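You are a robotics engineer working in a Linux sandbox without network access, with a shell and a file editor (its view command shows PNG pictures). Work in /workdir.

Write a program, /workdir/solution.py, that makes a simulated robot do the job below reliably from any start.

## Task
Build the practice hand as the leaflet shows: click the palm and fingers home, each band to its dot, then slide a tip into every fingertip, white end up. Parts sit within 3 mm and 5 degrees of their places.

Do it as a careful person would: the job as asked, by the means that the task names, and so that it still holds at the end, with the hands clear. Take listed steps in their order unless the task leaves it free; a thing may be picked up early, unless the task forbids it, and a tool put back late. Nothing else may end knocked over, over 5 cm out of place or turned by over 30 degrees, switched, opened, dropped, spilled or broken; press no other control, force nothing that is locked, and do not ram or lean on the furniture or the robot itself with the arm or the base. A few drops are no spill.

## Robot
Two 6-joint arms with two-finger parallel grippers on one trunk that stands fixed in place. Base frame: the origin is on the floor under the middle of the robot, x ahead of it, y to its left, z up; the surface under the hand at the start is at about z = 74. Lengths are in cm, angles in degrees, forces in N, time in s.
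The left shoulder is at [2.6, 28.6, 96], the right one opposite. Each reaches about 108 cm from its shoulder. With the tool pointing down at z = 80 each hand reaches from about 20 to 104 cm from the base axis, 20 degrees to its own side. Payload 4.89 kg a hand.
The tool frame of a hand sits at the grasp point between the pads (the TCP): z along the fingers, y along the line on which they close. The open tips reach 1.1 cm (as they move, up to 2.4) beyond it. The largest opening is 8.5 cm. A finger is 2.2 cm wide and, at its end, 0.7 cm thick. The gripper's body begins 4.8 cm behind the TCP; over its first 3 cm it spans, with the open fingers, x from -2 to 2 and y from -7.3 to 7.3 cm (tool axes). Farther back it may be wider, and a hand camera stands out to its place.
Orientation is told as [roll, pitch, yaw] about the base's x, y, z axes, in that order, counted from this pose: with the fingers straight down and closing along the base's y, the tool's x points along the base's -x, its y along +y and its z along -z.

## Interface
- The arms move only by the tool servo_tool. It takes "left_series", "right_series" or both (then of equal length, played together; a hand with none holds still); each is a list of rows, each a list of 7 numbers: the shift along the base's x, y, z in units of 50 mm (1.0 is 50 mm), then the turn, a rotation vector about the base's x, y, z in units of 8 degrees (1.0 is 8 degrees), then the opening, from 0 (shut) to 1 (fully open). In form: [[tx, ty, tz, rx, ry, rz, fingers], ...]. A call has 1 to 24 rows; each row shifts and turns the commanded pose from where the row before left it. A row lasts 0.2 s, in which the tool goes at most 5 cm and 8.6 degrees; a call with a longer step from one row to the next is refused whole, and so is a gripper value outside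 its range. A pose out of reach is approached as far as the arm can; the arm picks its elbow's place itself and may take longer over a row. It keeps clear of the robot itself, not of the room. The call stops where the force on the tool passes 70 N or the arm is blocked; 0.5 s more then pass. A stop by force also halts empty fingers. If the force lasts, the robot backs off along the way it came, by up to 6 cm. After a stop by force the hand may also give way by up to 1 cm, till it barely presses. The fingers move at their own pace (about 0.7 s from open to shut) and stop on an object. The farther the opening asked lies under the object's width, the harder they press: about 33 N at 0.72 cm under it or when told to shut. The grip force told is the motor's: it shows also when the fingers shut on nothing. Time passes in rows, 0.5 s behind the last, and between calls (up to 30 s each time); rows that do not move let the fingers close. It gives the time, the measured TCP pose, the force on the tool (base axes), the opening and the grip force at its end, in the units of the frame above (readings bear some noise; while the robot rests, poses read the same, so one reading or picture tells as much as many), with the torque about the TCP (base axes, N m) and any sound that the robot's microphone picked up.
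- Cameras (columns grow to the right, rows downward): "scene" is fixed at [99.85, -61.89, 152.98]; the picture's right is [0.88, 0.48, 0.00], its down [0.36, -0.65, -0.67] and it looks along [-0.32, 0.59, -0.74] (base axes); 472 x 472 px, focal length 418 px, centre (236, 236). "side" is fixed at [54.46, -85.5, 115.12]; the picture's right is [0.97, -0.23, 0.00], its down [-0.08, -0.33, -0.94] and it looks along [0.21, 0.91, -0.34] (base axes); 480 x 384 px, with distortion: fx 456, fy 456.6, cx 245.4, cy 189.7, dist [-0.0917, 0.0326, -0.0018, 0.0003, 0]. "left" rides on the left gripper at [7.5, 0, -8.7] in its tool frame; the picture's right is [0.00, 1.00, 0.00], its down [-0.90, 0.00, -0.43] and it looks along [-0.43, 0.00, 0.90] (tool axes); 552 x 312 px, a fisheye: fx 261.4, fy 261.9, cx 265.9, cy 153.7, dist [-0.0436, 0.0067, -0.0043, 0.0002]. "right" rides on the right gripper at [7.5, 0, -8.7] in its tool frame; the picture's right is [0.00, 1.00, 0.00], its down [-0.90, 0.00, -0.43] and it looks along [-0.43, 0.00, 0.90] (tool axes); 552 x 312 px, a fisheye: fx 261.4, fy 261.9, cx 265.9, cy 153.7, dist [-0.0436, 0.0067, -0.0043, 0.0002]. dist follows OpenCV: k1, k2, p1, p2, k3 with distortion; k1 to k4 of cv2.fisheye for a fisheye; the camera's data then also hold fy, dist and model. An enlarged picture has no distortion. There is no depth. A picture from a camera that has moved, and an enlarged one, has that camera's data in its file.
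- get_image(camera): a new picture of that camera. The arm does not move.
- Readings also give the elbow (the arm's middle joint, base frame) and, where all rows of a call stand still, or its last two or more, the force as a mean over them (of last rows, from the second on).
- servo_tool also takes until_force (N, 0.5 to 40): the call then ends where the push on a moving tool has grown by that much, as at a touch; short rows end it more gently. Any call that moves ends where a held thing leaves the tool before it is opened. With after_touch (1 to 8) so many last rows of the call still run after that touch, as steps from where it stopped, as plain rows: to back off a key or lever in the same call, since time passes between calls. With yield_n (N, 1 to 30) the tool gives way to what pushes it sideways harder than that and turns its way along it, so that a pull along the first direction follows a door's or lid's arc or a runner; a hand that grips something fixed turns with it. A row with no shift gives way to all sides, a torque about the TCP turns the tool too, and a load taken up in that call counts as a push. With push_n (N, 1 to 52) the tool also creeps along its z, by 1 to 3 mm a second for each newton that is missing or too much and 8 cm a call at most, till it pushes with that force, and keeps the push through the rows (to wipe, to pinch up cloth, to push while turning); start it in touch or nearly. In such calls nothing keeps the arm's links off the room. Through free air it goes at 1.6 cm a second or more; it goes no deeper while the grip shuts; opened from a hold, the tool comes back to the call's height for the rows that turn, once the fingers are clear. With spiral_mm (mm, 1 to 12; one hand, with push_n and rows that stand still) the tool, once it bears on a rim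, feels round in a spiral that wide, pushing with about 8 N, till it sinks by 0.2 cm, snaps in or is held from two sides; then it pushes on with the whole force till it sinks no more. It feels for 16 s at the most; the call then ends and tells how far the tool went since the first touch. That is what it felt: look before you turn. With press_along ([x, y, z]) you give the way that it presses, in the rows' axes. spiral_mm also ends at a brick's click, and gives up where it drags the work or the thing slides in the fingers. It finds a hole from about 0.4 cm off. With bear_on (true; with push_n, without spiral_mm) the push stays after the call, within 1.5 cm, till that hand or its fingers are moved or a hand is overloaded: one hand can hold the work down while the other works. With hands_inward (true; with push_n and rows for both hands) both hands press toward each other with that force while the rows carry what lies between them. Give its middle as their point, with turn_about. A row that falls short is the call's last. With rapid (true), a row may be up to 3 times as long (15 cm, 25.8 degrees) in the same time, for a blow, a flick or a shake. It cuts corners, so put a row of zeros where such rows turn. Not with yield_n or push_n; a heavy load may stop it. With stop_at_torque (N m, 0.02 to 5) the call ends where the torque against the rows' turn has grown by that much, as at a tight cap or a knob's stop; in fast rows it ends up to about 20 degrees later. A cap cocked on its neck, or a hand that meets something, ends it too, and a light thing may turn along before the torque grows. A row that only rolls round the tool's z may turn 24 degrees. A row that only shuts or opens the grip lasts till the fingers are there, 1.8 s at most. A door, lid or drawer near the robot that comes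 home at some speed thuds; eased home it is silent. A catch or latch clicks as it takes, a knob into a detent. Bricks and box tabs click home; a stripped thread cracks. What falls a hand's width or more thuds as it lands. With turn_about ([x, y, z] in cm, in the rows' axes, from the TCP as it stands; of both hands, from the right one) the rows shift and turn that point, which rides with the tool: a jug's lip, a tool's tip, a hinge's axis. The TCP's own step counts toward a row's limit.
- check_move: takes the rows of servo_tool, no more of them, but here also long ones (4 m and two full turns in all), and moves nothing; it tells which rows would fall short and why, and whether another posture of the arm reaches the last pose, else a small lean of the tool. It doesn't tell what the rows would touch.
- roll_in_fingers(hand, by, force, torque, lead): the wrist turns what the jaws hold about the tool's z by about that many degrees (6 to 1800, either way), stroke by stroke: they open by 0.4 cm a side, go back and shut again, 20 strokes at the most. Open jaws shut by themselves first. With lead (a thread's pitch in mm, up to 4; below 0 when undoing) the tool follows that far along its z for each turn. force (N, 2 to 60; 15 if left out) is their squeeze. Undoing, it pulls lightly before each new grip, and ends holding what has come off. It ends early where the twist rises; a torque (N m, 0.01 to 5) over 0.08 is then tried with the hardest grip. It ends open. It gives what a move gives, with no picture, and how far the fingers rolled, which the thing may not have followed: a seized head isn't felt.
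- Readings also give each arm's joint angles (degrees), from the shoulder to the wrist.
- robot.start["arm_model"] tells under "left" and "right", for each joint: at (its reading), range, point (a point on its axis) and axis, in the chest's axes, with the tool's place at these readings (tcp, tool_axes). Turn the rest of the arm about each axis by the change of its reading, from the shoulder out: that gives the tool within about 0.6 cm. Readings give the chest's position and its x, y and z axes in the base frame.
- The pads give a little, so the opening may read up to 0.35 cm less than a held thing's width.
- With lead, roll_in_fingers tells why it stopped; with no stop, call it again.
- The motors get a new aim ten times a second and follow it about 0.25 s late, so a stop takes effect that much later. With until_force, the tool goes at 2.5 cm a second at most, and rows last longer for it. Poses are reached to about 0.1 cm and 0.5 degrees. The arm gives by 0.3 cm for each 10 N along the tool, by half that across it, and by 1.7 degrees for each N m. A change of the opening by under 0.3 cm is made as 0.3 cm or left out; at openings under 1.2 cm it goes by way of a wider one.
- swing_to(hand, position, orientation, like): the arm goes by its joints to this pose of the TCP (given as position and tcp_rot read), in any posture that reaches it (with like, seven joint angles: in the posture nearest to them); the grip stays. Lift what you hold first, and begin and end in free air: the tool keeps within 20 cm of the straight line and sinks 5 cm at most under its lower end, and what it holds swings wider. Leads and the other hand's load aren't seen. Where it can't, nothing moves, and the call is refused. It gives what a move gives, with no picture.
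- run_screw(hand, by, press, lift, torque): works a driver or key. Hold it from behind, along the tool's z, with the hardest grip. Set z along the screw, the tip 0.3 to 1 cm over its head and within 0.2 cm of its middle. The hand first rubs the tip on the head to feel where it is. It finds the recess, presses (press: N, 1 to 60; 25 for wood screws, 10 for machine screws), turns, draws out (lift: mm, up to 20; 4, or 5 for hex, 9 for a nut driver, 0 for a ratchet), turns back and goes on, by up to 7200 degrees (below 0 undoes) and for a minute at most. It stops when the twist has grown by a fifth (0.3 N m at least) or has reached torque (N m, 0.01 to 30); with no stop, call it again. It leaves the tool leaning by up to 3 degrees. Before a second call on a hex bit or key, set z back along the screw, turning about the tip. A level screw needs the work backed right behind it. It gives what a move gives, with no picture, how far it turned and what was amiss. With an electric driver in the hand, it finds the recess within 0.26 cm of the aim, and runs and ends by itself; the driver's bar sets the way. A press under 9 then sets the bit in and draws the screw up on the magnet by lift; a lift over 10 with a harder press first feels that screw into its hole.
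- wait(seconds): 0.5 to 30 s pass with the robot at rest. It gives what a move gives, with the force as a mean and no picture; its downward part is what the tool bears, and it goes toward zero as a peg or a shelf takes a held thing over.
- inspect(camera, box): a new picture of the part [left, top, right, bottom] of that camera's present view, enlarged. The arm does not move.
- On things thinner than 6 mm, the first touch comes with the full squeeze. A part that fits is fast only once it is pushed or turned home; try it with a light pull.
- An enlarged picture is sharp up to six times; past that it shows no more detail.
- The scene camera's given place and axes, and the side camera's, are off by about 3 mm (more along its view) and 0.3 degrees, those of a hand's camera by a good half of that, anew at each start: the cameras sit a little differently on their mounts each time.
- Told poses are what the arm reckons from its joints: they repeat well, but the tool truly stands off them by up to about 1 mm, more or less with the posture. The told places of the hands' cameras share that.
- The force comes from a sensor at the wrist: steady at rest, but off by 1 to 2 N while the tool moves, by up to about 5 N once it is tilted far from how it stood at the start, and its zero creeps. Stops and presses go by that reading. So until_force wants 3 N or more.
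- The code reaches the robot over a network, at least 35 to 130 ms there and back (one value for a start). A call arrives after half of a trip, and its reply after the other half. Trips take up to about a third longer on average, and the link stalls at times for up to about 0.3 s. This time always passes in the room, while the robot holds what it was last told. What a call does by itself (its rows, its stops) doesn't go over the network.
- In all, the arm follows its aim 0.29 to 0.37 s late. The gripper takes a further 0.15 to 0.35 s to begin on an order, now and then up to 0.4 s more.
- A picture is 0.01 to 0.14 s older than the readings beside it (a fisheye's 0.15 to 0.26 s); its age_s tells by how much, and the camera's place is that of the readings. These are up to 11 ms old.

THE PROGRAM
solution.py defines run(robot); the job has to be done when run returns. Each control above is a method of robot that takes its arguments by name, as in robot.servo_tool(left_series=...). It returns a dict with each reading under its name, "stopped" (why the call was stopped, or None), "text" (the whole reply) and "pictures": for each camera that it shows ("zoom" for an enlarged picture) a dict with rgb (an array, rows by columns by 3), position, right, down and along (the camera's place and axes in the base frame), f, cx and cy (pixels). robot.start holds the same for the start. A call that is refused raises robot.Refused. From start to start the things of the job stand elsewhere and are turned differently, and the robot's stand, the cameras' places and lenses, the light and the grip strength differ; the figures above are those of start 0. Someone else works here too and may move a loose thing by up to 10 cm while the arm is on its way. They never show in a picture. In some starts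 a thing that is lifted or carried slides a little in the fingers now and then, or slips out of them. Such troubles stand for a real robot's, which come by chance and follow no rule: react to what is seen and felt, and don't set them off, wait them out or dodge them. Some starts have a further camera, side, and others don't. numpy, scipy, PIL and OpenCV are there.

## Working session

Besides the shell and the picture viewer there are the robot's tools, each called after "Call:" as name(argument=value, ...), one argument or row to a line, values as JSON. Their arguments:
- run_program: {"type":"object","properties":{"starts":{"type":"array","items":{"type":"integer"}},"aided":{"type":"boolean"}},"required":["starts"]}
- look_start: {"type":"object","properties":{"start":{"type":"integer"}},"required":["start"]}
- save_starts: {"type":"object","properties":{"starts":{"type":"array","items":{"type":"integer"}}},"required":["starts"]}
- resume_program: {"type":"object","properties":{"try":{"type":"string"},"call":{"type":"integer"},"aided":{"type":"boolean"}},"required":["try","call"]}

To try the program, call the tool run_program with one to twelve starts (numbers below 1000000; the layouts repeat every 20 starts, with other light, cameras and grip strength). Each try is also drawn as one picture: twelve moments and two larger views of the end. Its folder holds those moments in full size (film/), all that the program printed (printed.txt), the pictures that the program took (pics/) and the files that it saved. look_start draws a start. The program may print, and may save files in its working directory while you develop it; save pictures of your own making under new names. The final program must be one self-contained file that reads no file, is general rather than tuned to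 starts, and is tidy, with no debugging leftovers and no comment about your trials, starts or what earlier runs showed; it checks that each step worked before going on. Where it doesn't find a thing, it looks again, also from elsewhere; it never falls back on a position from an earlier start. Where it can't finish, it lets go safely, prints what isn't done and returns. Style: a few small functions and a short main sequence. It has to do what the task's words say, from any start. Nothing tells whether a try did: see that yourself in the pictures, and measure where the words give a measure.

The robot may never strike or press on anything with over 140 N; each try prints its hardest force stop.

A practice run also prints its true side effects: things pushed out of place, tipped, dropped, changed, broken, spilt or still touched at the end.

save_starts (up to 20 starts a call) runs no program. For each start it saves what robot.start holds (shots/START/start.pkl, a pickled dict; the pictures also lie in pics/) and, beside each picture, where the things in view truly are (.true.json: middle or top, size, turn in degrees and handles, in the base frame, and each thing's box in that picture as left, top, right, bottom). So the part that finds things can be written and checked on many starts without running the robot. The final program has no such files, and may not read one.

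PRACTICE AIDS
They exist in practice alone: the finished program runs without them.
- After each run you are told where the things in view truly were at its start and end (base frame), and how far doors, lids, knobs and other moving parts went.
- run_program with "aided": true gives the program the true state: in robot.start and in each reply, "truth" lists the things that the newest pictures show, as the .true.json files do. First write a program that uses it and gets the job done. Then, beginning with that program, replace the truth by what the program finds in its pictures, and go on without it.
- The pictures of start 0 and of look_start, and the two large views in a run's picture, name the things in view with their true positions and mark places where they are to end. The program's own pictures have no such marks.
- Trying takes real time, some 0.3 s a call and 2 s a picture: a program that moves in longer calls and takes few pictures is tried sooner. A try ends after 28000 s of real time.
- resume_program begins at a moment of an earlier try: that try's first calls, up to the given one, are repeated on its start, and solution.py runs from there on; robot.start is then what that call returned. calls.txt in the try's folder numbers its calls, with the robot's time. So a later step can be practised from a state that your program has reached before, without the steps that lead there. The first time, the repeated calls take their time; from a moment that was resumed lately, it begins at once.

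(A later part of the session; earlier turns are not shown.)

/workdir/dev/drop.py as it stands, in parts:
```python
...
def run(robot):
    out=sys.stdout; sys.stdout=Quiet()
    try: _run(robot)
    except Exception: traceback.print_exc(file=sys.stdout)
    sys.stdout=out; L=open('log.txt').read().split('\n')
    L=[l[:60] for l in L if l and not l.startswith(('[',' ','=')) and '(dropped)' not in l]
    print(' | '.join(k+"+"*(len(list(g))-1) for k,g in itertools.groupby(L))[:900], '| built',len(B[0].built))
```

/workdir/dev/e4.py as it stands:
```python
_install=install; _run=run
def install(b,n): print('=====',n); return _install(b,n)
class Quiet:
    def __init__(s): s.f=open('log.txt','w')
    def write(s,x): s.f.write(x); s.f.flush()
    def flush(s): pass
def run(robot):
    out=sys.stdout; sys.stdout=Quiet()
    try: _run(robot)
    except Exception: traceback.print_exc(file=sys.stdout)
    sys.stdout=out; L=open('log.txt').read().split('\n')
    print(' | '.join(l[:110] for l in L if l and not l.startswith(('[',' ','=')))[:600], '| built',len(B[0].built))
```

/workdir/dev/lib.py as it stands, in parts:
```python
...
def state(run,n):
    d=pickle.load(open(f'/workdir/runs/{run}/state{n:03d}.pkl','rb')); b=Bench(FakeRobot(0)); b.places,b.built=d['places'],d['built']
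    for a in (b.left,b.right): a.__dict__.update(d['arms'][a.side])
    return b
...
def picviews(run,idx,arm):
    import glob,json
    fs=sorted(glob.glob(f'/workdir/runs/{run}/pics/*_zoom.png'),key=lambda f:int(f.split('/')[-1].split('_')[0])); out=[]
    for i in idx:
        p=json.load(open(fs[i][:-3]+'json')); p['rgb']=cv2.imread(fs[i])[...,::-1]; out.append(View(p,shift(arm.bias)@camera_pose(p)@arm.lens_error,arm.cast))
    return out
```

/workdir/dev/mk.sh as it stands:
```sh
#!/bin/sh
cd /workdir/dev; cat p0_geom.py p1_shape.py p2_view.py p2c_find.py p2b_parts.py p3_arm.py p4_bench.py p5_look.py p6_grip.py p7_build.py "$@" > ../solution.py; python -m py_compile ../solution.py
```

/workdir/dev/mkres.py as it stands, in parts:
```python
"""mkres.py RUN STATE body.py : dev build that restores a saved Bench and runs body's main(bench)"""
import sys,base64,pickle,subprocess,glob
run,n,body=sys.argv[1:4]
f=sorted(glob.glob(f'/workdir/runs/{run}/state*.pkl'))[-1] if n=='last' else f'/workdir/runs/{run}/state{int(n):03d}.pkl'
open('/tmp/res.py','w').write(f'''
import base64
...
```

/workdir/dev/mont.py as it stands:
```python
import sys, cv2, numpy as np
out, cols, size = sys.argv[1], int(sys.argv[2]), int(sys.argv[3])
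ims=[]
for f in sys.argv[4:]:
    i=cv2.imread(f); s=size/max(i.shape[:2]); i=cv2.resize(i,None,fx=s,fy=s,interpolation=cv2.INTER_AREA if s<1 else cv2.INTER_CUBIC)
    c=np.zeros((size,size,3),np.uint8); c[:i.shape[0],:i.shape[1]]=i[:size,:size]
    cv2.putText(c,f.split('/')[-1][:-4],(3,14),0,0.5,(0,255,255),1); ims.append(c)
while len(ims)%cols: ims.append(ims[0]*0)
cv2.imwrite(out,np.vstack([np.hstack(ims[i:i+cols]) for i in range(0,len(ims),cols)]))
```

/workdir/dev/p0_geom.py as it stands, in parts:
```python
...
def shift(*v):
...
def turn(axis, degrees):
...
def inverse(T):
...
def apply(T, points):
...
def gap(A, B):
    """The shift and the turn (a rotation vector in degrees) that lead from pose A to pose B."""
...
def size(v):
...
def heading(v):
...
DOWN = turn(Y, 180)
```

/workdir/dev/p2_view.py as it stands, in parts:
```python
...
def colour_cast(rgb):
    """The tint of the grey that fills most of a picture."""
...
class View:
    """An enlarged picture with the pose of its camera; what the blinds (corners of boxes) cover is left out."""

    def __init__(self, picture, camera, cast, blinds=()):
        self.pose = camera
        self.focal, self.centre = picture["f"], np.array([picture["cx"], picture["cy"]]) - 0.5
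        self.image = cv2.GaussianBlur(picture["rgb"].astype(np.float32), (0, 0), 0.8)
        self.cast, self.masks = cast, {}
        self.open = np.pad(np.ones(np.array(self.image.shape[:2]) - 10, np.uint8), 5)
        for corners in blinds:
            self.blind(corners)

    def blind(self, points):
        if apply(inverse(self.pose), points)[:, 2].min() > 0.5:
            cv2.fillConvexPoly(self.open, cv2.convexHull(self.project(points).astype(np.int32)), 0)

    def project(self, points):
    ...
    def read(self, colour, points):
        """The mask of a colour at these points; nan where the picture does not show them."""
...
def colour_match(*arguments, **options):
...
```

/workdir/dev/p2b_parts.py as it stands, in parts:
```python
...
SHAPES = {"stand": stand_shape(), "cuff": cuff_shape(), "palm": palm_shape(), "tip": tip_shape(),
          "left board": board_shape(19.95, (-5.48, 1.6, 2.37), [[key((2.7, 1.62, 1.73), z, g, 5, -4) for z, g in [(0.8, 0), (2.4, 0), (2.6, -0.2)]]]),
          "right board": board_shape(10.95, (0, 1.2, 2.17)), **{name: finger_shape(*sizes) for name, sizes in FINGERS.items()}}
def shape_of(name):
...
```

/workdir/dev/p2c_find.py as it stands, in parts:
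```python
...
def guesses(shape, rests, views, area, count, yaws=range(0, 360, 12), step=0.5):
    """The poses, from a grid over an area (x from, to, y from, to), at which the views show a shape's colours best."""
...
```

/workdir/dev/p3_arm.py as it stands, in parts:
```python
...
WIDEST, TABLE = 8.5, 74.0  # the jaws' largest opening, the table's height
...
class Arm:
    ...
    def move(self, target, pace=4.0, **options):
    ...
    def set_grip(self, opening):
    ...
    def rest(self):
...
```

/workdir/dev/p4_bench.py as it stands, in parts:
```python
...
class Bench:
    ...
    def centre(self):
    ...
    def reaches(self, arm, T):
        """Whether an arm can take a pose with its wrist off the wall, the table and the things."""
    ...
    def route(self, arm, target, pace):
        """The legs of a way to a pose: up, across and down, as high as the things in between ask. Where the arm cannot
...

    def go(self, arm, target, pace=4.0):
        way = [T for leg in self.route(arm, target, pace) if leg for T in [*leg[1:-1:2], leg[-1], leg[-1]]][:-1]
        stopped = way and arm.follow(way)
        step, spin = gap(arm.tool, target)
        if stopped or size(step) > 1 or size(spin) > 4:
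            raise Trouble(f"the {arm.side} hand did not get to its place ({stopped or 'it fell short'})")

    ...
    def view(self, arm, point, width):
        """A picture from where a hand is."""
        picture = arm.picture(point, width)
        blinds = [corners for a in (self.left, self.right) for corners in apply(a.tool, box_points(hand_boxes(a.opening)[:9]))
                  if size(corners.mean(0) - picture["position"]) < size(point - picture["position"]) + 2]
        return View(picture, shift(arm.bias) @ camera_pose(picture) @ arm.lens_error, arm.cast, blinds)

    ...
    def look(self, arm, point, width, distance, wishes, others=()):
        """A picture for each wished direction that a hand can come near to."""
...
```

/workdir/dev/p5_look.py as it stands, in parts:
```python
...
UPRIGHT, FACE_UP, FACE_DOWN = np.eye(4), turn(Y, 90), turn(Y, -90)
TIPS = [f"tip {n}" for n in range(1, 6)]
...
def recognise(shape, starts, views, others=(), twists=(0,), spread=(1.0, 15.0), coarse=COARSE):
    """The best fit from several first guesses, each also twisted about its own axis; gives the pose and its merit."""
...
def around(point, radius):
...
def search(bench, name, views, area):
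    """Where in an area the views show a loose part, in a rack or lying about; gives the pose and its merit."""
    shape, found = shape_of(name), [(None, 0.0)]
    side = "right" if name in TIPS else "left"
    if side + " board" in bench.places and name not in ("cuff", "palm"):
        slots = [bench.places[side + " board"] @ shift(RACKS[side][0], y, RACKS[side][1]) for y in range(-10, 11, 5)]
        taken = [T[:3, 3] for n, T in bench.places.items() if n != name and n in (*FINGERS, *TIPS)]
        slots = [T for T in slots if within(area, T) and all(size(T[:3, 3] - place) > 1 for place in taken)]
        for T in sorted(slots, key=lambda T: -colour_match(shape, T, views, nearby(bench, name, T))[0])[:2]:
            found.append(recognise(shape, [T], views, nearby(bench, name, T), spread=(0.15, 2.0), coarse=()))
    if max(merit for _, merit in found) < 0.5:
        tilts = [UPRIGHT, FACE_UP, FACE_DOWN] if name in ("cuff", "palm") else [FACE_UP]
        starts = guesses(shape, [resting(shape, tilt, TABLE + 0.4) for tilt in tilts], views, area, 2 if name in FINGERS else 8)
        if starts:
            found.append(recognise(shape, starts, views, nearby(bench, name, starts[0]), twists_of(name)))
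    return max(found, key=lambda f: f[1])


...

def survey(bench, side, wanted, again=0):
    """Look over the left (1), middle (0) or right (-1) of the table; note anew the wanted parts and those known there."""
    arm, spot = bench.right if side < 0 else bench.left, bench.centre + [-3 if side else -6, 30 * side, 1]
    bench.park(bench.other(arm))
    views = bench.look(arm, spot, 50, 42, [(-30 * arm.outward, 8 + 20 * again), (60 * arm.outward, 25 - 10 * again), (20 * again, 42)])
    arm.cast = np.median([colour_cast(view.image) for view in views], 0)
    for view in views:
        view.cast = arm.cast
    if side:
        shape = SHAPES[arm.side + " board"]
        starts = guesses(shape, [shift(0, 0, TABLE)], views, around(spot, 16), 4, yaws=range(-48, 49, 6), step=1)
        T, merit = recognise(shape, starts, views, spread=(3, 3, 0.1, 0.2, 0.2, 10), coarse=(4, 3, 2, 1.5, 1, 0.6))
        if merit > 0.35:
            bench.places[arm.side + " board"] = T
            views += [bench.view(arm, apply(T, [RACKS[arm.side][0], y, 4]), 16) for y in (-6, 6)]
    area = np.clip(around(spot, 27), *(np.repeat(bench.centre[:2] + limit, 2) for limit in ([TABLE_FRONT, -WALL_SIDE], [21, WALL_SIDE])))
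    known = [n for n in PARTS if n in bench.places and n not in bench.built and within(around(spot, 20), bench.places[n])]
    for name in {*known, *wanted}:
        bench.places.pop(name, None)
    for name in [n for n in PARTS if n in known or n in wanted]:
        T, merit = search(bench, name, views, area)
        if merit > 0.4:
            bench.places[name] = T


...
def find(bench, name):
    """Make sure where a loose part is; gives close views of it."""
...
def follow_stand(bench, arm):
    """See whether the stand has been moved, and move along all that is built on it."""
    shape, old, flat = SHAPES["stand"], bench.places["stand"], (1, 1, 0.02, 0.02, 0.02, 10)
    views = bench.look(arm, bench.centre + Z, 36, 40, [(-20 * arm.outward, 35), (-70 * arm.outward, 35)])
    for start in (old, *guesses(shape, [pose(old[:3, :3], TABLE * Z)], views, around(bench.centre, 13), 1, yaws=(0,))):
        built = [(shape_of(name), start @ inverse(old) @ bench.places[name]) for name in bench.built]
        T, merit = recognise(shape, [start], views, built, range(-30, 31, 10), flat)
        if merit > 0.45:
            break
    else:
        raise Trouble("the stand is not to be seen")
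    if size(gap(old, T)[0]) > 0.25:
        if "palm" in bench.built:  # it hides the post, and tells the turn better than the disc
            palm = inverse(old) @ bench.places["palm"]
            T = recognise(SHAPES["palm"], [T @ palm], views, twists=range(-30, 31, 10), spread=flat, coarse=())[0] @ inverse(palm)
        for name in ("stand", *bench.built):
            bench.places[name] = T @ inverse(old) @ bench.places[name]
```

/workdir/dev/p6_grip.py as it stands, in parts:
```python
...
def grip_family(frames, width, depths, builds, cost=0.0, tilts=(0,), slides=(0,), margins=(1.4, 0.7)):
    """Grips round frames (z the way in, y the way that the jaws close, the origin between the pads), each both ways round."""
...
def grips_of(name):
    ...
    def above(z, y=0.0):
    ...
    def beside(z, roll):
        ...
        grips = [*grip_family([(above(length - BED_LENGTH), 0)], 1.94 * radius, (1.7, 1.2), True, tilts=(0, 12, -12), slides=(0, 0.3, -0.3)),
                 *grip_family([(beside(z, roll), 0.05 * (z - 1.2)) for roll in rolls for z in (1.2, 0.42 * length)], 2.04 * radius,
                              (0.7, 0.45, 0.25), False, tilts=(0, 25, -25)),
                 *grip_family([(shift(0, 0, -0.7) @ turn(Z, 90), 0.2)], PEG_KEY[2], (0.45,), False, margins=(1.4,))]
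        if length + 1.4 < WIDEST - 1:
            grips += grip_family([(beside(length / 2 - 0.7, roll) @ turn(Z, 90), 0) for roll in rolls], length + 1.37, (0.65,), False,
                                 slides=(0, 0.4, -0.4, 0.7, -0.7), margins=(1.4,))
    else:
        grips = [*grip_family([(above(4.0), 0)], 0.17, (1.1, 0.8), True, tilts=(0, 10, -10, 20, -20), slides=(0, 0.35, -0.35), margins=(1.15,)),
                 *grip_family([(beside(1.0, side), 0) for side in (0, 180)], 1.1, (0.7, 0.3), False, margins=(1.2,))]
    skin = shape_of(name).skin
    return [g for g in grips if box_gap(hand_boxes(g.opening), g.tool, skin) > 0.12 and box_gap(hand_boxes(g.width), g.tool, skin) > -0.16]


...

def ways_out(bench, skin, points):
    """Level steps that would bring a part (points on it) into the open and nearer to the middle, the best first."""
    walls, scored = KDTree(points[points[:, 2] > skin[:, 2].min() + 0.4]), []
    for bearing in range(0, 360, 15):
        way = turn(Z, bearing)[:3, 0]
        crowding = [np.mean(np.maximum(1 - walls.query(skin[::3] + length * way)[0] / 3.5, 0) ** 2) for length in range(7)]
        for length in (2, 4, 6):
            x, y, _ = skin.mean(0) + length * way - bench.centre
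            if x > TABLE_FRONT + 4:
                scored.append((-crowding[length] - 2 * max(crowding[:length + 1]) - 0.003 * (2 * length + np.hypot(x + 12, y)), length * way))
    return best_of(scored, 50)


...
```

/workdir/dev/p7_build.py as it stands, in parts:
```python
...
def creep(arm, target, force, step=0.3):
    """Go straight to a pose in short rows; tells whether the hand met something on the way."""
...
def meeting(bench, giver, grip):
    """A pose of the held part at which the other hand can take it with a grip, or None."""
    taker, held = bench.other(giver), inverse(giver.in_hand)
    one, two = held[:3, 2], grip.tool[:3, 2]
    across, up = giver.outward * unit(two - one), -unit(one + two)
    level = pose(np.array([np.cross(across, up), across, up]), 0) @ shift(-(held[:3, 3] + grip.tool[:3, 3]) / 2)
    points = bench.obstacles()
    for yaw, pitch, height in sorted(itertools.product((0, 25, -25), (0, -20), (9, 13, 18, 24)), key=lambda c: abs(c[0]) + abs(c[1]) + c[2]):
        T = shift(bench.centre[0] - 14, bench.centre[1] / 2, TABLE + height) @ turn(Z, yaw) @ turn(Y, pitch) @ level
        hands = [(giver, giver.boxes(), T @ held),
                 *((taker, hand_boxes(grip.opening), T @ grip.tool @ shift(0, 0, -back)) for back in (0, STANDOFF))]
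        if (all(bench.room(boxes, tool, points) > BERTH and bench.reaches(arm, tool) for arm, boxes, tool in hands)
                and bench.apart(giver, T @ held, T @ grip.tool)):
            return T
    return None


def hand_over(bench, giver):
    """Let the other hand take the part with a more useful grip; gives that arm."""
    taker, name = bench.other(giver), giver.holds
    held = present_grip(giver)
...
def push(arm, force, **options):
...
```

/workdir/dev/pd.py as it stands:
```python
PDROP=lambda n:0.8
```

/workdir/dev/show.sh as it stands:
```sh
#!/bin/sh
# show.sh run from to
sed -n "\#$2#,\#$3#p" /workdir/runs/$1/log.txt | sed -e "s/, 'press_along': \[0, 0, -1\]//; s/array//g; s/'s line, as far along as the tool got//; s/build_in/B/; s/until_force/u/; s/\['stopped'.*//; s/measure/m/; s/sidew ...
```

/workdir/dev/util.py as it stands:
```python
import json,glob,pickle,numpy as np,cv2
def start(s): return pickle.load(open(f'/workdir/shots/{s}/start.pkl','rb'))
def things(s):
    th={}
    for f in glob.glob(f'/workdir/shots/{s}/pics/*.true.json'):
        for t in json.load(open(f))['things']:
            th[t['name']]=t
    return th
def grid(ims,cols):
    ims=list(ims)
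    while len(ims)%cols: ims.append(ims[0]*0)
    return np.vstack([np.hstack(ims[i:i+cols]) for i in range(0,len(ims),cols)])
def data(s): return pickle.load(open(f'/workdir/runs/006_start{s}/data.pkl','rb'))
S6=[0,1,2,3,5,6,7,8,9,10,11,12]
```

View /workdir/v/a.jpg

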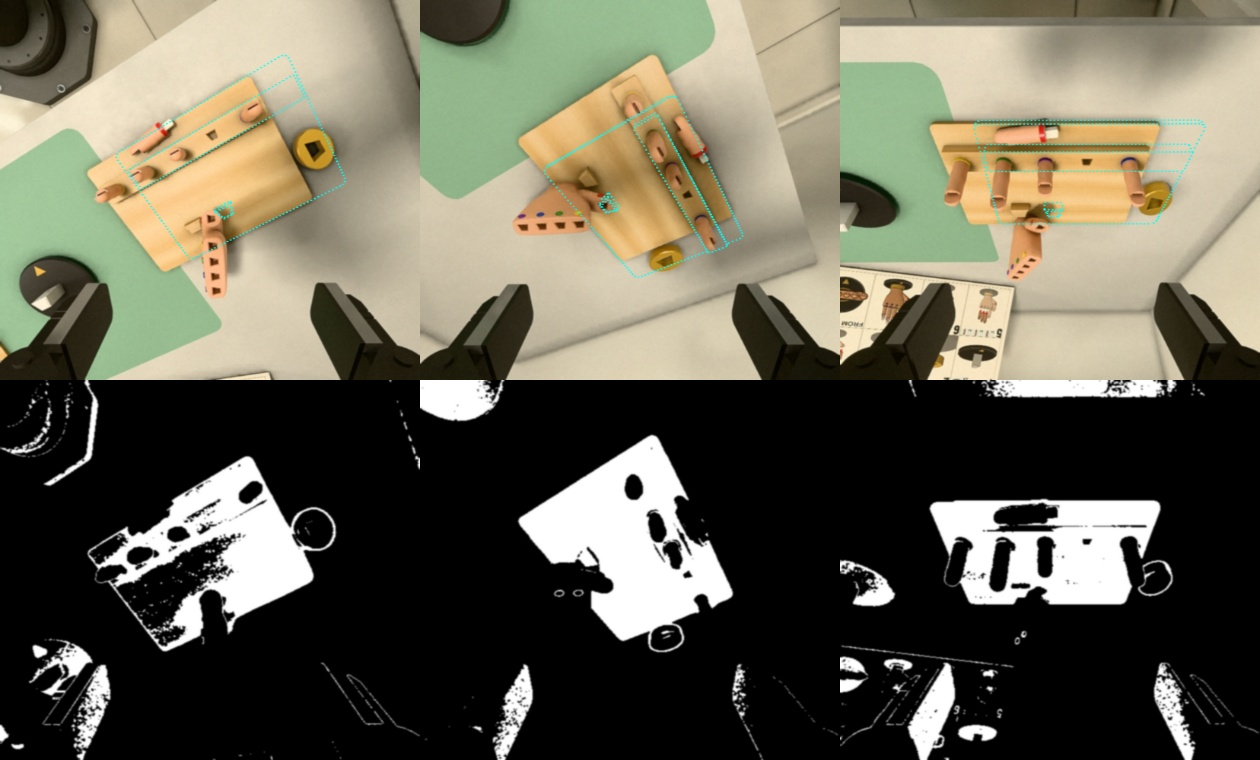

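```bash
cd /workdir/dev; python - <<'E'
def sub(f,a,b):
    s=open(f).read(); assert s.count(a)==1,(f,a,s.count(a)); open(f,'w').write(s.replace(a,b))
sub('p5_look.py','''def survey(bench, side''','''def find_board(shape, views, spot):
    """The pose of a board near a spot and its merit; a fit with only the long edges right is tried further along them."""
    starts = guesses(shape, [shift(0, 0, TABLE)], views, around(spot, 16), 4, yaws=range(-48, 49, 6), step=1)
    flat = (3, 3, 0.1, 0.2, 0.2, 10)
    T, merit = recognise(shape, starts, views, spread=flat, coarse=(4, 3, 2, 1.5, 1, 0.6))
    if T is None:
        return T, merit
    starts = [T @ shift(x, y, 0) for x, y in [(0, 0), (-2, 0), (2, 0), (0, -2), (0, 2), (0, -4), (0, 4), (0, -6), (0, 6)]]
    return recognise(shape, starts, views, spread=flat, coarse=(1.5, 1, 0.6))


def survey(bench, side''')
sub('p5_look.py','''        shape = SHAPES[arm.side + " board"]
        starts = guesses(shape, [shift(0, 0, TABLE)], views, around(spot, 16), 4, yaws=range(-48, 49, 6), step=1)
        T, merit = recognise(shape, starts, views, spread=(3, 3, 0.1, 0.2, 0.2, 10), coarse=(4, 3, 2, 1.5, 1, 0.6))
''','''        T, merit = find_board(SHAPES[arm.side + " board"], views, spot)
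''')
E
cat > t_b.py <<'E'
from lib import *
import glob,os,re,sys
for r in sorted(glob.glob('/workdir/runs/0[12]*_start*')):
    st=sorted(glob.glob(r+'/state*.pkl')); run=os.path.basename(r)
    if not st or run[:3] in('020','021','022'): continue
    b=state(run,int(st[0][-7:-4])); out=run
    for arm,idx in ((b.left,[9,10,11]),(b.right,[14,15,16])):
        V=picviews(run,idx,arm); cast=np.median([colour_cast(v.image) for v in V],0)
        for v in V: v.cast=cast
        shape=SHAPES[arm.side+' board']; t=time.time(); T,m=find_board(shape,V,b.centre+[-3,30*arm.outward,1])
        out+=f' | {T[:2,3].round(1)} m {m:.2f} col {colour_match(shape,T,V)[0]:.2f} d {size(gap(T,b.places[arm.side+" board"])[0]):.1f} {time.time()-t:.1f}s'
    print(out,flush=True)
E
python t_b.py
```

```text
019_start41 | [69.4 38.2] m 0.85 col 0.84 d 0.0 0.5s | [ 73.3 -20.8] m 0.84 col 0.90 d 0.0 0.4s
019_start49 | [68.6 33.4] m 0.81 col 0.76 d 0.0 0.5s | [ 68.5 -26.3] m 0.89 col 0.92 d 0.0 0.4s
019_start52 | [59.2 44.2] m 0.80 col 0.79 d 0.0 0.5s | [ 53.5 -13.3] m 0.93 col 0.92 d 0.0 0.5s
023_start44 | [63.2 32.2] m 0.85 col 0.78 d 0.0 0.5s | [ 67.  -24.2] m 0.90 col 0.91 d 0.0 0.4s
023_start47 | [69.5 38.7] m 0.81 col 0.76 d 0.0 0.5s | [ 64.1 -18.8] m 0.93 col 0.94 d 0.0 0.5s
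023_start53 | [69.4 28.2] m 0.85 col 0.70 d 5.0 0.5s | [ 73.1 -30.8] m 0.84 col 0.87 d 0.0 0.4s
023_start56 | [65.2 34.1] m 0.76 col 0.78 d 0.0 0.5s | [ 65.3 -24.6] m 0.90 col 0.94 d 0.0 0.4s
```

```bash
cd /workdir/dev; sed -i 's/        if merit > 0.35:\n            bench.places\[arm.side/XX/' p5_look.py; python - <<'E'
s=open('/workdir/dev/p5_look.py').read(); s=s.replace("        if merit > 0.35:\n            bench.places[arm.side","        if merit > 0.45:\n            bench.places[arm.side"); open('/workdir/dev/p5_look.py','w').write(s)
E
cat > b3.py <<'E'
def main(b):
    name='tip 5'; arm=b.right; res=[]
    for force,target,lean in [(12,0,0),(25,0,0),(6,0,0),(12,0.9,0),(12,0,15),(12,0,0),(25,0,0),(12,0,15),(6,0,0),(12,0.9,0)]:
        find(b,name); T=b.places[name]; c=apply(T,[0,0,1.0]); c[2]=TABLE
        P=shift(c)@turn(Z,heading(T[:3,2]))@turn(Y,lean)@DOWN@shift(1.1*(lean>0),0,-2.3)
        if not b.reaches(arm,P): P=P@turn(Z,180)
        arm.set_grip(2.2); b.go(arm,shift(0,0,2)@P); creep(arm,shift(0,0,-.3)@P,3,.15)
        push(arm,force); z0=arm.tool[2,3]; f0=arm.force[2]; arm.grip=target; push(arm,force); z1=arm.tool[2,3]; o1=arm.opening; f1=arm.force[2]
        arm.move(shift(0,0,1)@P,.3); arm.set_grip(0); o2=arm.opening
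        res.append(f'{force}/{target}/{lean}: z {z0-74:.2f}>{z1-74:.2f} F {f0:.0f}>{f1:.0f} o {o1}>{o2}')
        print(res[-1])
        creep(arm,shift(0,0,.1)@P,3,.15); arm.set_grip(2.5); arm.move(shift(0,0,4)@P,1)
E
python mkres.py 023_start56 last b3.py; tail -1 ../runs/023_start56/calls.txt
```

```text
/workdir/runs/023_start56/state192.pkl
946 1747.8 s servo_tool
```

Call:
resume_program(
  try="023_start56",
  call=946,
)

```text
start 56: the program ran to its end; ended at 2207 s after 219 calls; force stops 0; side effects: none; picture: runs/024_start56/film.png
truly, at the start (base frame, cm): hand stand middle [68.3, 4.0, 77.1], turned -90.0 degrees; gold wrist cuff middle [74.1, 32.1, 75.9], turned -16.0 degrees; long french tip middle [60.7, -15.7, 77.0], turned -63.0 degrees; long french tip middle [62.9, -20.2, 77.0], turned -63.0 degrees; long french tip middle [65.3, -24.6, 77.0], turned -63.0 degrees; long french tip middle [67.5, -29.1, 77.0], turned -63.0 degrees; long french tip middle [69.7, -33.6, 77.0], turned -63.0 degrees; practice palm middle [74.3, 23.7, 76.5], turned 17.0 degrees; practice thumb middle [51.8, 36.1, 75.0], turned -137.0 degrees; index finger middle [60.2, 23.8, 79.4], turned -87.0 degrees; middle finger middle [60.0, 28.8, 79.8], turned -87.0 degrees; ring finger middle [59.1, 43.7, 79.5], turned -87.0 degrees; little finger middle [59.7, 33.7, 78.7], turned -87.0 degrees; right practice hand parts board middle [65.2, -24.6, 75.1], turned -63.0 degrees; left practice hand parts board middle [65.2, 34.1, 75.3], turned -87.0 degrees; practice hand leaflet middle [100.8, -4.3, 87.3], turned -86.0 degrees
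truly, at the end (base frame, cm): hand stand middle [68.3, 4.0, 77.1], turned -90.0 degrees; gold wrist cuff middle [68.3, 4.0, 76.7], turned -90.0 degrees; long french tip middle [60.6, -15.7, 77.0], turned -64.0 degrees; long french tip middle [68.0, 9.8, 88.5], turned -90.0 degrees; long french tip middle [65.0, -24.7, 77.0], turned -64.0 degrees; long french tip middle [66.8, -10.3, 74.1], turned -119.0 degrees; long french tip middle [77.1, -38.6, 74.1], turned -90.0 degrees; practice palm middle [68.3, 5.3, 82.7], turned -90.0 degrees; practice thumb middle [68.3, 9.8, 85.2], turned -90.0 degrees; index finger middle [68.3, 7.3, 90.6], turned -91.0 degrees; middle finger middle [68.3, 5.1, 91.0], turned -89.0 degrees; ring finger middle [68.3, 2.9, 90.7], turned -90.0 degrees; little finger middle [68.3, 0.7, 89.9], turned -90.0 degrees; right practice hand parts board middle [65.0, -24.7, 75.1], turned -64.0 degrees; left practice hand parts board middle [65.2, 34.1, 75.3], turned -87.0 degrees; practice hand leaflet middle [100.8, -4.3, 87.3], turned -86.0 degrees
12/0/0: z 2.45>2.55 F 13>13 o 0.0>0.0 | 25/0/0: z 2.40>2.55 F 24>24 o 0.0>0.0 | 6/0/0: z 2.43>2.59 F 6>6 o 0.0>0.0 | 12/0.9/0: z 2.42>2.57 F 12>12 o 0.72>0.0 | 12/0/15: z 2.59>2.62 F 11>13 o 1.09>1.09 | 12/0/0: z 2.41>2.56 F 11>12 o 0.0>0.0 | 25/0/0: z 2.39>2.54 F 26>24 o 0.0>0.0 | 12/0/15: z 2.62>2.64 F 12>12 o 1.09>1.09 | 6/0/0: z 2.42>2.59 F 6>6 o 0.0>0.0 | 12/0.9/0: z 2.41>2.60 F 11>3 o 0.83>0.0 | built 8
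```

```bash
cd /workdir/dev; cat > b3.py <<'E'
def main(b):
    name='tip 5'; arm=b.right; res=collections.defaultdict(str)
    for rep in range(3):
      if rep==1: b.places[name]=shift(66.8,-10.3,74.1)@turn(Z,-29)@FACE_UP@shift(0,0,-2)
      for force,lean in [(0,8),(0,15),(0,-25),(10,8),(10,-15),(10,25),(0,35)]:
        find(b,name); T=b.places[name]; c=apply(T,[0,0,1.2]); c[2]=TABLE
        P=shift(c)@turn(Z,heading(T[:3,2]))@turn(Y,lean)@DOWN@shift(1.1*np.sign(lean),0,-2.3)
        if not b.reaches(arm,P): P=P@turn(Z,180)
        arm.set_grip(2.2)
        try: b.go(arm,shift(0,0,2)@P)
        except Trouble: res[force,lean]+=' -'; continue
        creep(arm,shift(0,0,-.2)@P,5,.3)
        if force: push(arm,force); arm.grip=0; push(arm,force)
        else: arm.set_grip(0)
        o1=arm.opening; arm.move(shift(0,0,4)@P,1); arm.move(shift(0,-4,4)@P,4); arm.move(shift(0,0,4)@P,4); arm.rest(); o2=arm.opening
        res[force,lean]+=f' {o1:.1f}>{o2:.1f}'
        creep(arm,shift(0,0,.1)@P,3,.3); arm.set_grip(2.5); arm.move(shift(0,0,4)@P,1)
    for k in res: print(f'{k}:{res[k]}')
E
python mkres.py 023_start56 last b3.py
```

```text
/workdir/runs/023_start56/state192.pkl
```

Call:
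resume_program(
  try="023_start56",
  call=946,
)

```text
start 56: the program ran to its end; ended at 2594 s after 455 calls; force stops 0; side effects: none; picture: runs/025_start56/film.png
truly, at the start (base frame, cm): hand stand middle [68.3, 4.0, 77.1], turned -90.0 degrees; gold wrist cuff middle [74.1, 32.1, 75.9], turned -16.0 degrees; long french tip middle [60.7, -15.7, 77.0], turned -63.0 degrees; long french tip middle [62.9, -20.2, 77.0], turned -63.0 degrees; long french tip middle [65.3, -24.6, 77.0], turned -63.0 degrees; long french tip middle [67.5, -29.1, 77.0], turned -63.0 degrees; long french tip middle [69.7, -33.6, 77.0], turned -63.0 degrees; practice palm middle [74.3, 23.7, 76.5], turned 17.0 degrees; practice thumb middle [51.8, 36.1, 75.0], turned -137.0 degrees; index finger middle [60.2, 23.8, 79.4], turned -87.0 degrees; middle finger middle [60.0, 28.8, 79.8], turned -87.0 degrees; ring finger middle [59.1, 43.7, 79.5], turned -87.0 degrees; little finger middle [59.7, 33.7, 78.7], turned -87.0 degrees; right practice hand parts board middle [65.2, -24.6, 75.1], turned -63.0 degrees; left practice hand parts board middle [65.2, 34.1, 75.3], turned -87.0 degrees; practice hand leaflet middle [100.8, -4.3, 87.3], turned -86.0 degrees
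truly, at the end (base frame, cm): hand stand middle [68.3, 4.0, 77.1], turned -90.0 degrees; gold wrist cuff middle [68.3, 4.0, 76.7], turned -90.0 degrees; long french tip middle [60.5, -16.0, 77.0], turned -63.0 degrees; long french tip middle [68.0, 9.8, 88.5], turned -90.0 degrees; long french tip middle [65.1, -24.8, 77.0], turned -63.0 degrees; long french tip middle [68.8, -8.6, 74.1], turned 34.0 degrees; long french tip middle [78.2, -39.0, 74.1], turned -96.0 degrees; practice palm middle [68.3, 5.3, 82.7], turned -90.0 degrees; practice thumb middle [68.3, 9.8, 85.2], turned -90.0 degrees; index finger middle [68.3, 7.3, 90.6], turned -91.0 degrees; middle finger middle [68.3, 5.1, 91.0], turned -89.0 degrees; ring finger middle [68.3, 2.9, 90.7], turned -90.0 degrees; little finger middle [68.3, 0.7, 89.9], turned -90.0 degrees; right practice hand parts board middle [65.1, -24.9, 75.1], turned -63.0 degrees; practice hand leaflet middle [100.8, -4.3, 87.3], turned -86.0 degrees; left practice hand parts board middle [65.2, 34.1, 75.3], turned -87.0 degrees
(0, 8): 1.1>1.1 0.0>0.0 1.1>1.1 | (0, 15): 1.1>1.1 1.1>1.1 1.1>1.1 | (0, -25): 1.1>1.1 1.1>1.1 1.1>1.1 | (10, 8): 1.1>1.1 1.1>1.1 1.1>0.0 | (10, -15): 1.1>1.1 1.1>1.1 1.1>1.1 | (10, 25): 1.1>1.1 1.1>1.1 1.1>1.1 | (0, 35): 1.1>1.1 1.1>1.1 1.1>1.1 | built 8
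```

```bash
cd /workdir/dev; python - <<'E'
def sub(f,a,b):
    s=open(f).read(); assert s.count(a)==1,(f,a,s.count(a)); open(f,'w').write(s.replace(a,b))
sub('p6_grip.py','''        grips = [*grip_family([(above(4.0), 0)], 0.17, (1.1, 0.8), True, tilts=(0, 10, -10, 20, -20), slides=(0, 0.35, -0.35), margins=(1.15,)),
                 *grip_family([(beside(1.0, side), 0) for side in (0, 180)], 1.1, (0.7, 0.3), False, margins=(1.2,))]
''','''        # lying flat, a tip is caught only by the corners of leaning pads; level pads ride up over it
        corners = [(beside(z, side) @ turn(Y, lean) @ shift(np.copysign(1.1, lean), 0, 0), 0.2 + 0.004 * abs(lean) + 0.1 * abs(z - 1.2))
                   for z in (0.6, 1.2, 1.8) for side in (0, 180) for lean in (20, -20, 35, -35)]
        grips = [*grip_family([(above(4.0), 0)], 0.17, (1.1, 0.8), True, tilts=(0, 10, -10, 20, -20), slides=(0, 0.35, -0.35), margins=(1.15,)),
                 *grip_family([(beside(1.0, side), 0) for side in (0, 180)], 1.1, (0.9,), False, margins=(1.2,)),
                 *grip_family(corners, 1.1, (0.3,), False, margins=(1.1, 0.5))]
''')
sub('p5_look.py','''        return None
    bench.places[name] = T
    return views
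''','''        return None
    if name in TIPS and abs(T[2, 0]) > 0.9:  # a lying tip is taken to be level across; the pictures tell little of that
        T = T @ turn(Z, np.degrees(np.arctan(T[2, 1] / T[2, 0])))
    bench.places[name] = T
    return views
''')
sub('p6_grip.py','''def ways_out(bench, skin, points):
    """Level steps that would bring''','''def ways_out(bench, skin, points, lengths):
    """Level steps of these lengths that would bring''')
sub('p6_grip.py',"for length in (2, 4, 6):","for length in lengths:")
sub('p6_grip.py',"ways_out(bench, skin, points):\n        for lean","ways_out(bench, skin, points, (1, 2) if name in TIPS else (2, 4, 6)):\n        for lean")
sub('p4_bench.py','''    def go(self, arm, target, pace=4.0):
        way = [T for leg in self.route(arm, target, pace) if leg''','''    def go(self, arm, target):
        way = [T for leg in self.route(arm, target, 2.5 if arm.holds else 4.0) if leg''')
sub('p7_build.py','''    for yaw, pitch, height in sorted(itertools.product((0, 25, -25), (0, -20), (9, 13, 18, 24)), key=lambda c: abs(c[0]) + abs(c[1]) + c[2]):
        T = shift(bench.centre[0] - 14,''','''    for yaw, pitch, before, height in sorted(itertools.product((0, 25, -25), (0, -20), (8, 11, 14), (9, 13, 18, 24)),
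                                             key=lambda c: abs(c[0]) + abs(c[1]) + 1.5 * c[2] + c[3]):
        T = shift(bench.centre[0] - before,''')
E
./show.sh 023_start44 "DROP cuff" "===== palm" | head -12;  ./show.sh 023_start47 "DROP cuff" "===== palm" | head -12; grep -n "raised" p6_grip.py
```

```text
DROP cuff [65. 13. 90.]
  t146 insert left 2 {} went [0.01 0.   0.  ] at [65.01 12.58 89.58] F [-0.2  0.3  0.3] open 0.0 21.5 
cuff: the left hand did not get to its place (dropped)
[4] recover/follow_stand merit 0.76 moved [ 0.02 -0.02 -0.  ] [ 0.    0.   -0.15] []
[5] pick/examine merit 0.95 moved [ 0.01 -0.03  0.05] [-0.38  0.1   0.33] []
[6] pick/take/sw merit 0.00 moved [-0.09 -0.2  -0.04] []
cuff: it is no longer where it was
[7] recover/follow_stand merit 0.76 moved [ 0.01 -0.   -0.  ] [ 0.    0.   -0.12] []
[8] pick/examine merit 0.00 moved [-0.07 -0.07 -0.26] [-0.52 -1.65  2.03] []
[9] pick/examine merit 0.30 moved [-1.64  0.35 -0.82] [ -11.07    8.99 -175.69] []
[10] pick/examine merit 0.89 moved [0.   0.02 0.12] [ 0.25 -0.61  0.78] []
[11] pick/take/sw merit 0.87 moved [ 0.02 -0.01 -0.02] []
DROP cuff [77. 43. 88.]
  t142 insert left 2 {} went [ 0.01 -0.02  0.02] at [77.34 42.76 87.59] F [0.  0.8 0.7] open 0.0 31.2 
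cuff: the left hand did not get to its place (dropped)
[4] recover/follow_stand merit 0.75 moved [ 0.04 -0.01 -0.02] [ 0.    0.   -0.22] []
[5] pick/examine merit 0.90 moved [-0.02 -0.04 -0.02] [-0.17  0.03 -0.41] []
[6] pick/take/sw merit 0.87 moved [-0.02 -0.02 -0.05] []
  t209 pick/take/creep left 12 {'u': 5} went [ 0.    0.12 -3.51] at [77.81 43.94 77.54] F [-0.8 -0.2  1.1] open 6.04 0.1 
  t211 pick/take left 2 {} went [-0.01 -0.01  0.  ] at [77.8  43.93 77.54] F [-0.8  0.   0.9] open 0.0 33.1 
cuff: the jaws missed it
[7] recover/follow_stand merit 0.74 moved [ 0.04  0.01 -0.02] [ 0.    0.   -0.22] []
[8] pick/examine merit 0.00 moved [-0.16  0.04  0.04] [  5.68  -3.86 178.7 ] []
[9] pick/examine merit 0.04 moved [-0.01  0.04  0.06] [ 1.73  1.3  -0.54] []
114:    raised = shift(0, 0, 0.5 * (name in TIPS and angle(T[:3, 2], Z) > 60)) @ T
115:    rooms = [min(bench.room(hand_boxes(g.opening, g.width), raised @ g.tool @ shift(0, 0, -back), points) for back in (0, 2.5))
```

```bash
cd /workdir/dev; python - <<'E'
def sub(f,a,b):
    s=open(f).read(); assert s.count(a)==1,(f,a,s.count(a)); open(f,'w').write(s.replace(a,b))
sub('p2_view.py','''    def __init__(self, picture, camera, cast, blinds=()):
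''','''    def __init__(self, picture, camera, cast):
''')
sub('p2_view.py','''"""An enlarged picture with the pose of its camera; what the blinds (corners of boxes) cover is left out."""''','''"""An enlarged picture with the pose of its camera."""''')
sub('p2_view.py','''        for corners in blinds:
            self.blind(corners)

    def blind(self, points):
        if apply(inverse(self.pose), points)[:, 2].min() > 0.5:
            cv2.fillConvexPoly(self.open, cv2.convexHull(self.project(points).astype(np.int32)), 0)
''','''
    def without(self, bodies):
        """This view with what some convex bodies, each given by its corners, cover left out."""
        view = copy.copy(self)
        view.open = self.open.copy()
        for corners in bodies:
            if apply(inverse(self.pose), corners)[:, 2].min() > 0.5:
                cv2.fillConvexPoly(view.open, cv2.convexHull(self.project(corners).astype(np.int32)), 0)
        return view
''')
sub('p4_bench.py',"@ arm.lens_error, arm.cast, blinds)","@ arm.lens_error, arm.cast).without(blinds)")
sub('p5_look.py','''    if max(merit for _, merit in found) < 0.5:
''','''    if max(merit for _, merit in found) < 0.5:
        twins = [apply(T, 1.2 * (shape.corners - shape.middle) + shape.middle) for n, T in bench.places.items()
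                 if n != name and shape_of(n) is shape]
        views = [view.without(twins) for view in views]
''')
E
echo "PDROP=lambda n:0.9 if 'tip' in n else 0.6" > pd.py; ./mk.sh dbg.py e4.py pd.py drop.py
```

```text
(no output)
```

Call:
run_program(
  starts=[64,73,55,58],
)

```text
start 64: the program ran to its end; ended at 1912 s after 1065 calls; force stops 0; side effects: none; picture: runs/026_start64/film.png
truly, at the start (base frame, cm): hand stand middle [68.3, 4.0, 77.1], turned -90.0 degrees; gold wrist cuff middle [75.7, 47.0, 75.1], turned 161.0 degrees; long french tip middle [63.8, -14.7, 77.0], turned -72.0 degrees; long french tip middle [65.4, -19.5, 77.0], turned -72.0 degrees; long french tip middle [67.1, -24.2, 77.0], turned -72.0 degrees; long french tip middle [68.6, -29.0, 77.0], turned -72.0 degrees; long french tip middle [70.0, -33.8, 77.0], turned -72.0 degrees; practice palm middle [69.1, 30.7, 79.7], turned -14.0 degrees; practice thumb middle [50.7, 29.4, 75.3], turned -134.0 degrees; index finger middle [56.9, 22.6, 79.4], turned -95.0 degrees; middle finger middle [57.3, 27.6, 79.8], turned -95.0 degrees; ring finger middle [58.6, 42.5, 79.5], turned -95.0 degrees; little finger middle [57.7, 32.6, 78.7], turned -95.0 degrees; left practice hand parts board middle [63.2, 32.1, 75.3], turned -95.0 degrees; right practice hand parts board middle [67.0, -24.2, 75.1], turned -72.0 degrees
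truly, at the end (base frame, cm): hand stand middle [68.3, 4.0, 77.1], turned -90.0 degrees; gold wrist cuff middle [68.3, 4.0, 76.7], turned -90.0 degrees; long french tip middle [63.8, -14.7, 77.0], turned -72.0 degrees; long french tip middle [65.4, -19.5, 77.0], turned -72.0 degrees; long french tip middle [67.1, -24.2, 77.0], turned -72.0 degrees; long french tip middle [68.6, -29.0, 77.0], turned -72.0 degrees; long french tip middle [70.0, -33.8, 77.0], turned -72.0 degrees; practice palm middle [68.3, 5.3, 82.7], turned -90.0 degrees; practice thumb middle [68.3, 9.8, 85.2], turned -90.0 degrees; index finger middle [68.3, 7.3, 90.6], turned -92.0 degrees; middle finger middle [68.3, 5.1, 91.0], turned -90.0 degrees; ring finger middle [68.3, 2.9, 90.7], turned -89.0 degrees; little finger middle [59.7, 20.4, 78.5], turned -106.0 degrees; left practice hand parts board middle [63.3, 32.1, 75.3], turned -95.0 degrees; right practice hand parts board middle [67.0, -24.2, 75.1], turned -72.0 degrees
DROP thumb [61.  4. 92.] | thumb: no hand gets a good grip on it | DROP little [61. 13. 98.] | little: it is not to be seen+++++++ | the little could not be put in; not done: little, tip 1, tip | built 6

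start 73: the program ran to its end; ended at 1940 s after 979 calls; force stops 0; side effects: none; picture: runs/026_start73/film.png
truly, at the start (base frame, cm): hand stand middle [73.3, -1.0, 77.1], turned -90.0 degrees; gold wrist cuff middle [72.3, 44.0, 75.1], turned 2.0 degrees; long french tip middle [74.9, -21.0, 77.0], turned -102.0 degrees; long french tip middle [73.9, -25.9, 77.0], turned -102.0 degrees; long french tip middle [73.1, -30.8, 77.0], turned -102.0 degrees; long french tip middle [72.1, -35.7, 77.0], turned -102.0 degrees; long french tip middle [70.9, -40.6, 77.0], turned -102.0 degrees; practice palm middle [77.6, 25.4, 79.7], turned -26.0 degrees; practice thumb middle [60.1, 26.1, 75.8], turned -82.0 degrees; index finger middle [63.8, 18.2, 79.4], turned -90.0 degrees; middle finger middle [63.8, 23.2, 79.8], turned -90.0 degrees; ring finger middle [63.8, 38.2, 79.5], turned -90.0 degrees; little finger middle [63.8, 28.2, 78.7], turned -90.0 degrees; left practice hand parts board middle [69.3, 28.2, 75.3], turned -90.0 degrees; right practice hand parts board middle [73.0, -30.8, 75.1], turned -102.0 degrees
truly, at the end (base frame, cm): hand stand middle [73.3, -1.0, 77.1], turned -90.0 degrees; gold wrist cuff middle [73.3, -1.0, 76.7], turned -90.0 degrees; long french tip middle [73.0, 4.8, 88.5], turned -90.0 degrees; long french tip middle [73.0, -4.3, 93.3], turned -90.0 degrees; long french tip middle [73.0, 2.3, 94.7], turned 90.0 degrees; long french tip middle [73.0, 0.1, 95.5], turned -90.0 degrees; long french tip middle [73.0, -2.1, 94.9], turned 90.0 degrees; practice palm middle [73.3, 0.3, 82.7], turned -90.0 degrees; practice thumb middle [73.3, 4.8, 85.2], turned -90.0 degrees; index finger middle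 [73.3, 2.3, 90.6], turned -91.0 degrees; middle finger middle [73.3, 0.1, 91.0], turned -90.0 degrees; ring finger middle [73.3, -2.1, 90.7], turned -89.0 degrees; little finger middle [73.3, -4.3, 89.9], turned -90.0 degrees; left practice hand parts board middle [69.4, 28.2, 75.3], turned -90.0 degrees; right practice hand parts board middle [72.7, -30.7, 75.1], turned -102.0 degrees
DROP cuff [68.  8. 93.] | DROP thumb [58. 17. 87.] | DROP index [66. 10. 92.] | DROP tip 2 [68. -8. 99.] | DROP tip 3 [ 69. -17.  94.] | DROP tip 1 [ 71. -19.  94.] | tip 1: the jaws missed it | DROP tip 4 [63. -8. 90.] | DROP tip 5 [60.  2. 83.] | built 12

start 55: the program ran to its end; ended at 1864 s after 1031 calls; force stops 0; side effects: none; picture: runs/026_start55/film.png
truly, at the start (base frame, cm): hand stand middle [73.3, -1.0, 77.1], turned -90.0 degrees; gold wrist cuff middle [76.2, 44.6, 75.1], turned -116.0 degrees; long french tip middle [61.7, -20.0, 77.0], turned -84.0 degrees; long french tip middle [62.2, -25.0, 77.0], turned -84.0 degrees; long french tip middle [62.8, -29.9, 77.0], turned -84.0 degrees; long french tip middle [63.3, -34.9, 77.0], turned -84.0 degrees; long french tip middle [63.7, -39.9, 77.0], turned -84.0 degrees; practice palm middle [74.8, 19.5, 76.5], turned -101.0 degrees; practice thumb middle [52.5, 21.5, 75.0], turned -23.0 degrees; index finger middle [63.8, 18.2, 79.4], turned -90.0 degrees; middle finger middle [63.8, 23.2, 79.8], turned -90.0 degrees; ring finger middle [63.8, 38.2, 79.5], turned -90.0 degrees; little finger middle [63.8, 28.2, 78.7], turned -90.0 degrees; right practice hand parts board middle [62.8, -29.9, 75.1], turned -84.0 degrees; left practice hand parts board middle [69.3, 28.2, 75.3],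 turned -90.0 degrees
truly, at the end (base frame, cm): hand stand middle [73.3, -1.0, 77.1], turned -90.0 degrees; gold wrist cuff middle [73.3, -1.0, 76.7], turned -90.0 degrees; long french tip middle [61.7, -20.0, 77.0], turned -84.0 degrees; long french tip middle [62.2, -25.0, 77.0], turned -84.0 degrees; long french tip middle [62.8, -29.9, 77.0], turned -84.0 degrees; long french tip middle [63.3, -34.9, 77.0], turned -84.0 degrees; long french tip middle [63.7, -39.9, 77.0], turned -84.0 degrees; practice palm middle [73.3, 0.3, 82.7], turned -90.0 degrees; practice thumb middle [73.3, 4.8, 85.2], turned -90.0 degrees; index finger middle [73.3, 2.3, 90.6], turned -91.0 degrees; middle finger middle [73.3, 0.1, 91.0], turned -89.0 degrees; ring finger middle [73.3, -2.1, 90.7], turned -89.0 degrees; little finger middle [65.3, 18.3, 80.1], turned -90.0 degrees; right practice hand parts board middle [62.8, -29.9, 75.1], turned -84.0 degrees; left practice hand parts board middle [69.5, 28.2, 75.3], turned -90.0 degrees
DROP cuff [74. 32. 90.] | DROP ring [65. 21. 95.] | DROP little [66. 11. 97.] | little: it is not to be seen+++++++ | the little could not be put in; not done: little, tip 1, tip | built 6

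start 58: the program ran to its end; ended at 3073 s after 1720 calls; force stops 0; side effects: none; picture: runs/026_start58/film.png
truly, at the start (base frame, cm): hand stand middle [73.3, -1.0, 77.1], turned -90.0 degrees; gold wrist cuff middle [80.0, 38.6, 75.9], turned 110.0 degrees; long french tip middle [69.1, -20.3, 77.0], turned -85.0 degrees; long french tip middle [69.5, -25.3, 77.0], turned -85.0 degrees; long french tip middle [70.0, -30.3, 77.0], turned -85.0 degrees; long french tip middle [70.4, -35.3, 77.0], turned -85.0 degrees; long french tip middle [70.7, -40.3, 77.0], turned -85.0 degrees; practice palm middle [81.9, 24.0, 76.3], turned -100.0 degrees; practice thumb middle [61.0, 40.0, 75.8], turned 38.0 degrees; index finger middle [65.4, 17.8, 79.4], turned -88.0 degrees; middle finger middle [65.2, 22.8, 79.8], turned -88.0 degrees; ring finger middle [64.8, 37.8, 79.5], turned -88.0 degrees; little finger middle [65.1, 27.8, 78.7], turned -88.0 degrees; right practice hand parts board middle [70.0, -30.3, 75.1], turned -85.0 degrees; left practice hand parts board middle [70.6, 27.9, 75.3], turned -88.0 degrees
truly, at the end (base frame, cm): hand stand middle [73.3, -1.0, 77.1], turned -90.0 degrees; gold wrist cuff middle [73.3, -1.0, 76.7], turned -89.0 degrees; long french tip middle [73.0, -2.0, 94.9], turned -90.0 degrees; long french tip middle [73.0, -4.3, 93.3], turned -90.0 degrees; long french tip middle [73.0, 4.8, 88.5], turned -90.0 degrees; long french tip middle [71.3, -29.8, 75.3], turned -166.0 degrees; long french tip middle [73.0, 2.3, 94.7], turned -92.0 degrees; practice palm middle [73.3, 0.3, 82.7], turned -90.0 degrees; practice thumb middle [73.3, 4.8, 85.2], turned -90.0 degrees; index finger middle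 [73.3, 2.3, 90.6], turned -91.0 degrees; middle finger middle [73.3, 0.1, 91.0], turned -89.0 degrees; ring finger middle [73.3, -2.1, 90.7], turned -91.0 degrees; little finger middle [73.3, -4.3, 89.9], turned -90.0 degrees; right practice hand parts board middle [69.5, -30.3, 75.1], turned -85.0 degrees; left practice hand parts board middle [70.6, 27.9, 75.3], turned -88.0 degrees
DROP ring [65. 35. 93.] | DROP tip 2 [ 71. -40.  99.] | DROP tip 1 [ 69. -27.  88.] | DROP tip 3 [ 67.   3. 100.] | DROP tip 4 [65. -3. 96.] | tip 5: it is not to be seen++++++++ | the tip 5 could not be put in; not done: tip 5 | built 11
```

```bash
cd /workdir/dev; cat > b4.py <<'E'
def main(b):
    p=apply(b.places['palm'],[0,0.5,17.5]); arm=b.right
    for i,(w,d) in enumerate([((0,65),20),((0,8),20),((75,55),20)]):
        v=b.look(arm,p,9,d,[w])[0]; cv2.imwrite(f'tips{i}.jpg',v.image[...,::-1].clip(0,255).astype(np.uint8))
E
ls ../runs/026_start73/state*; python mkres.py 026_start73 last b4.py; tail -1 ../runs/026_start73/calls.txt; python mont.py ../v/a.jpg 3 420 $(ls ../runs/026_start73/v*_[01].jpg | tail -6)
```

```text
../runs/026_start73/state003.pkl
../runs/026_start73/state036.pkl
../runs/026_start73/state059.pkl
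../runs/026_start73/state123.pkl
../runs/026_start73/state139.pkl
../runs/026_start73/state155.pkl
../runs/026_start73/state158.pkl
../runs/026_start73/state181.pkl
../runs/026_start73/state208.pkl
/workdir/runs/026_start73/state208.pkl
979 1940.3 s servo_tool
```

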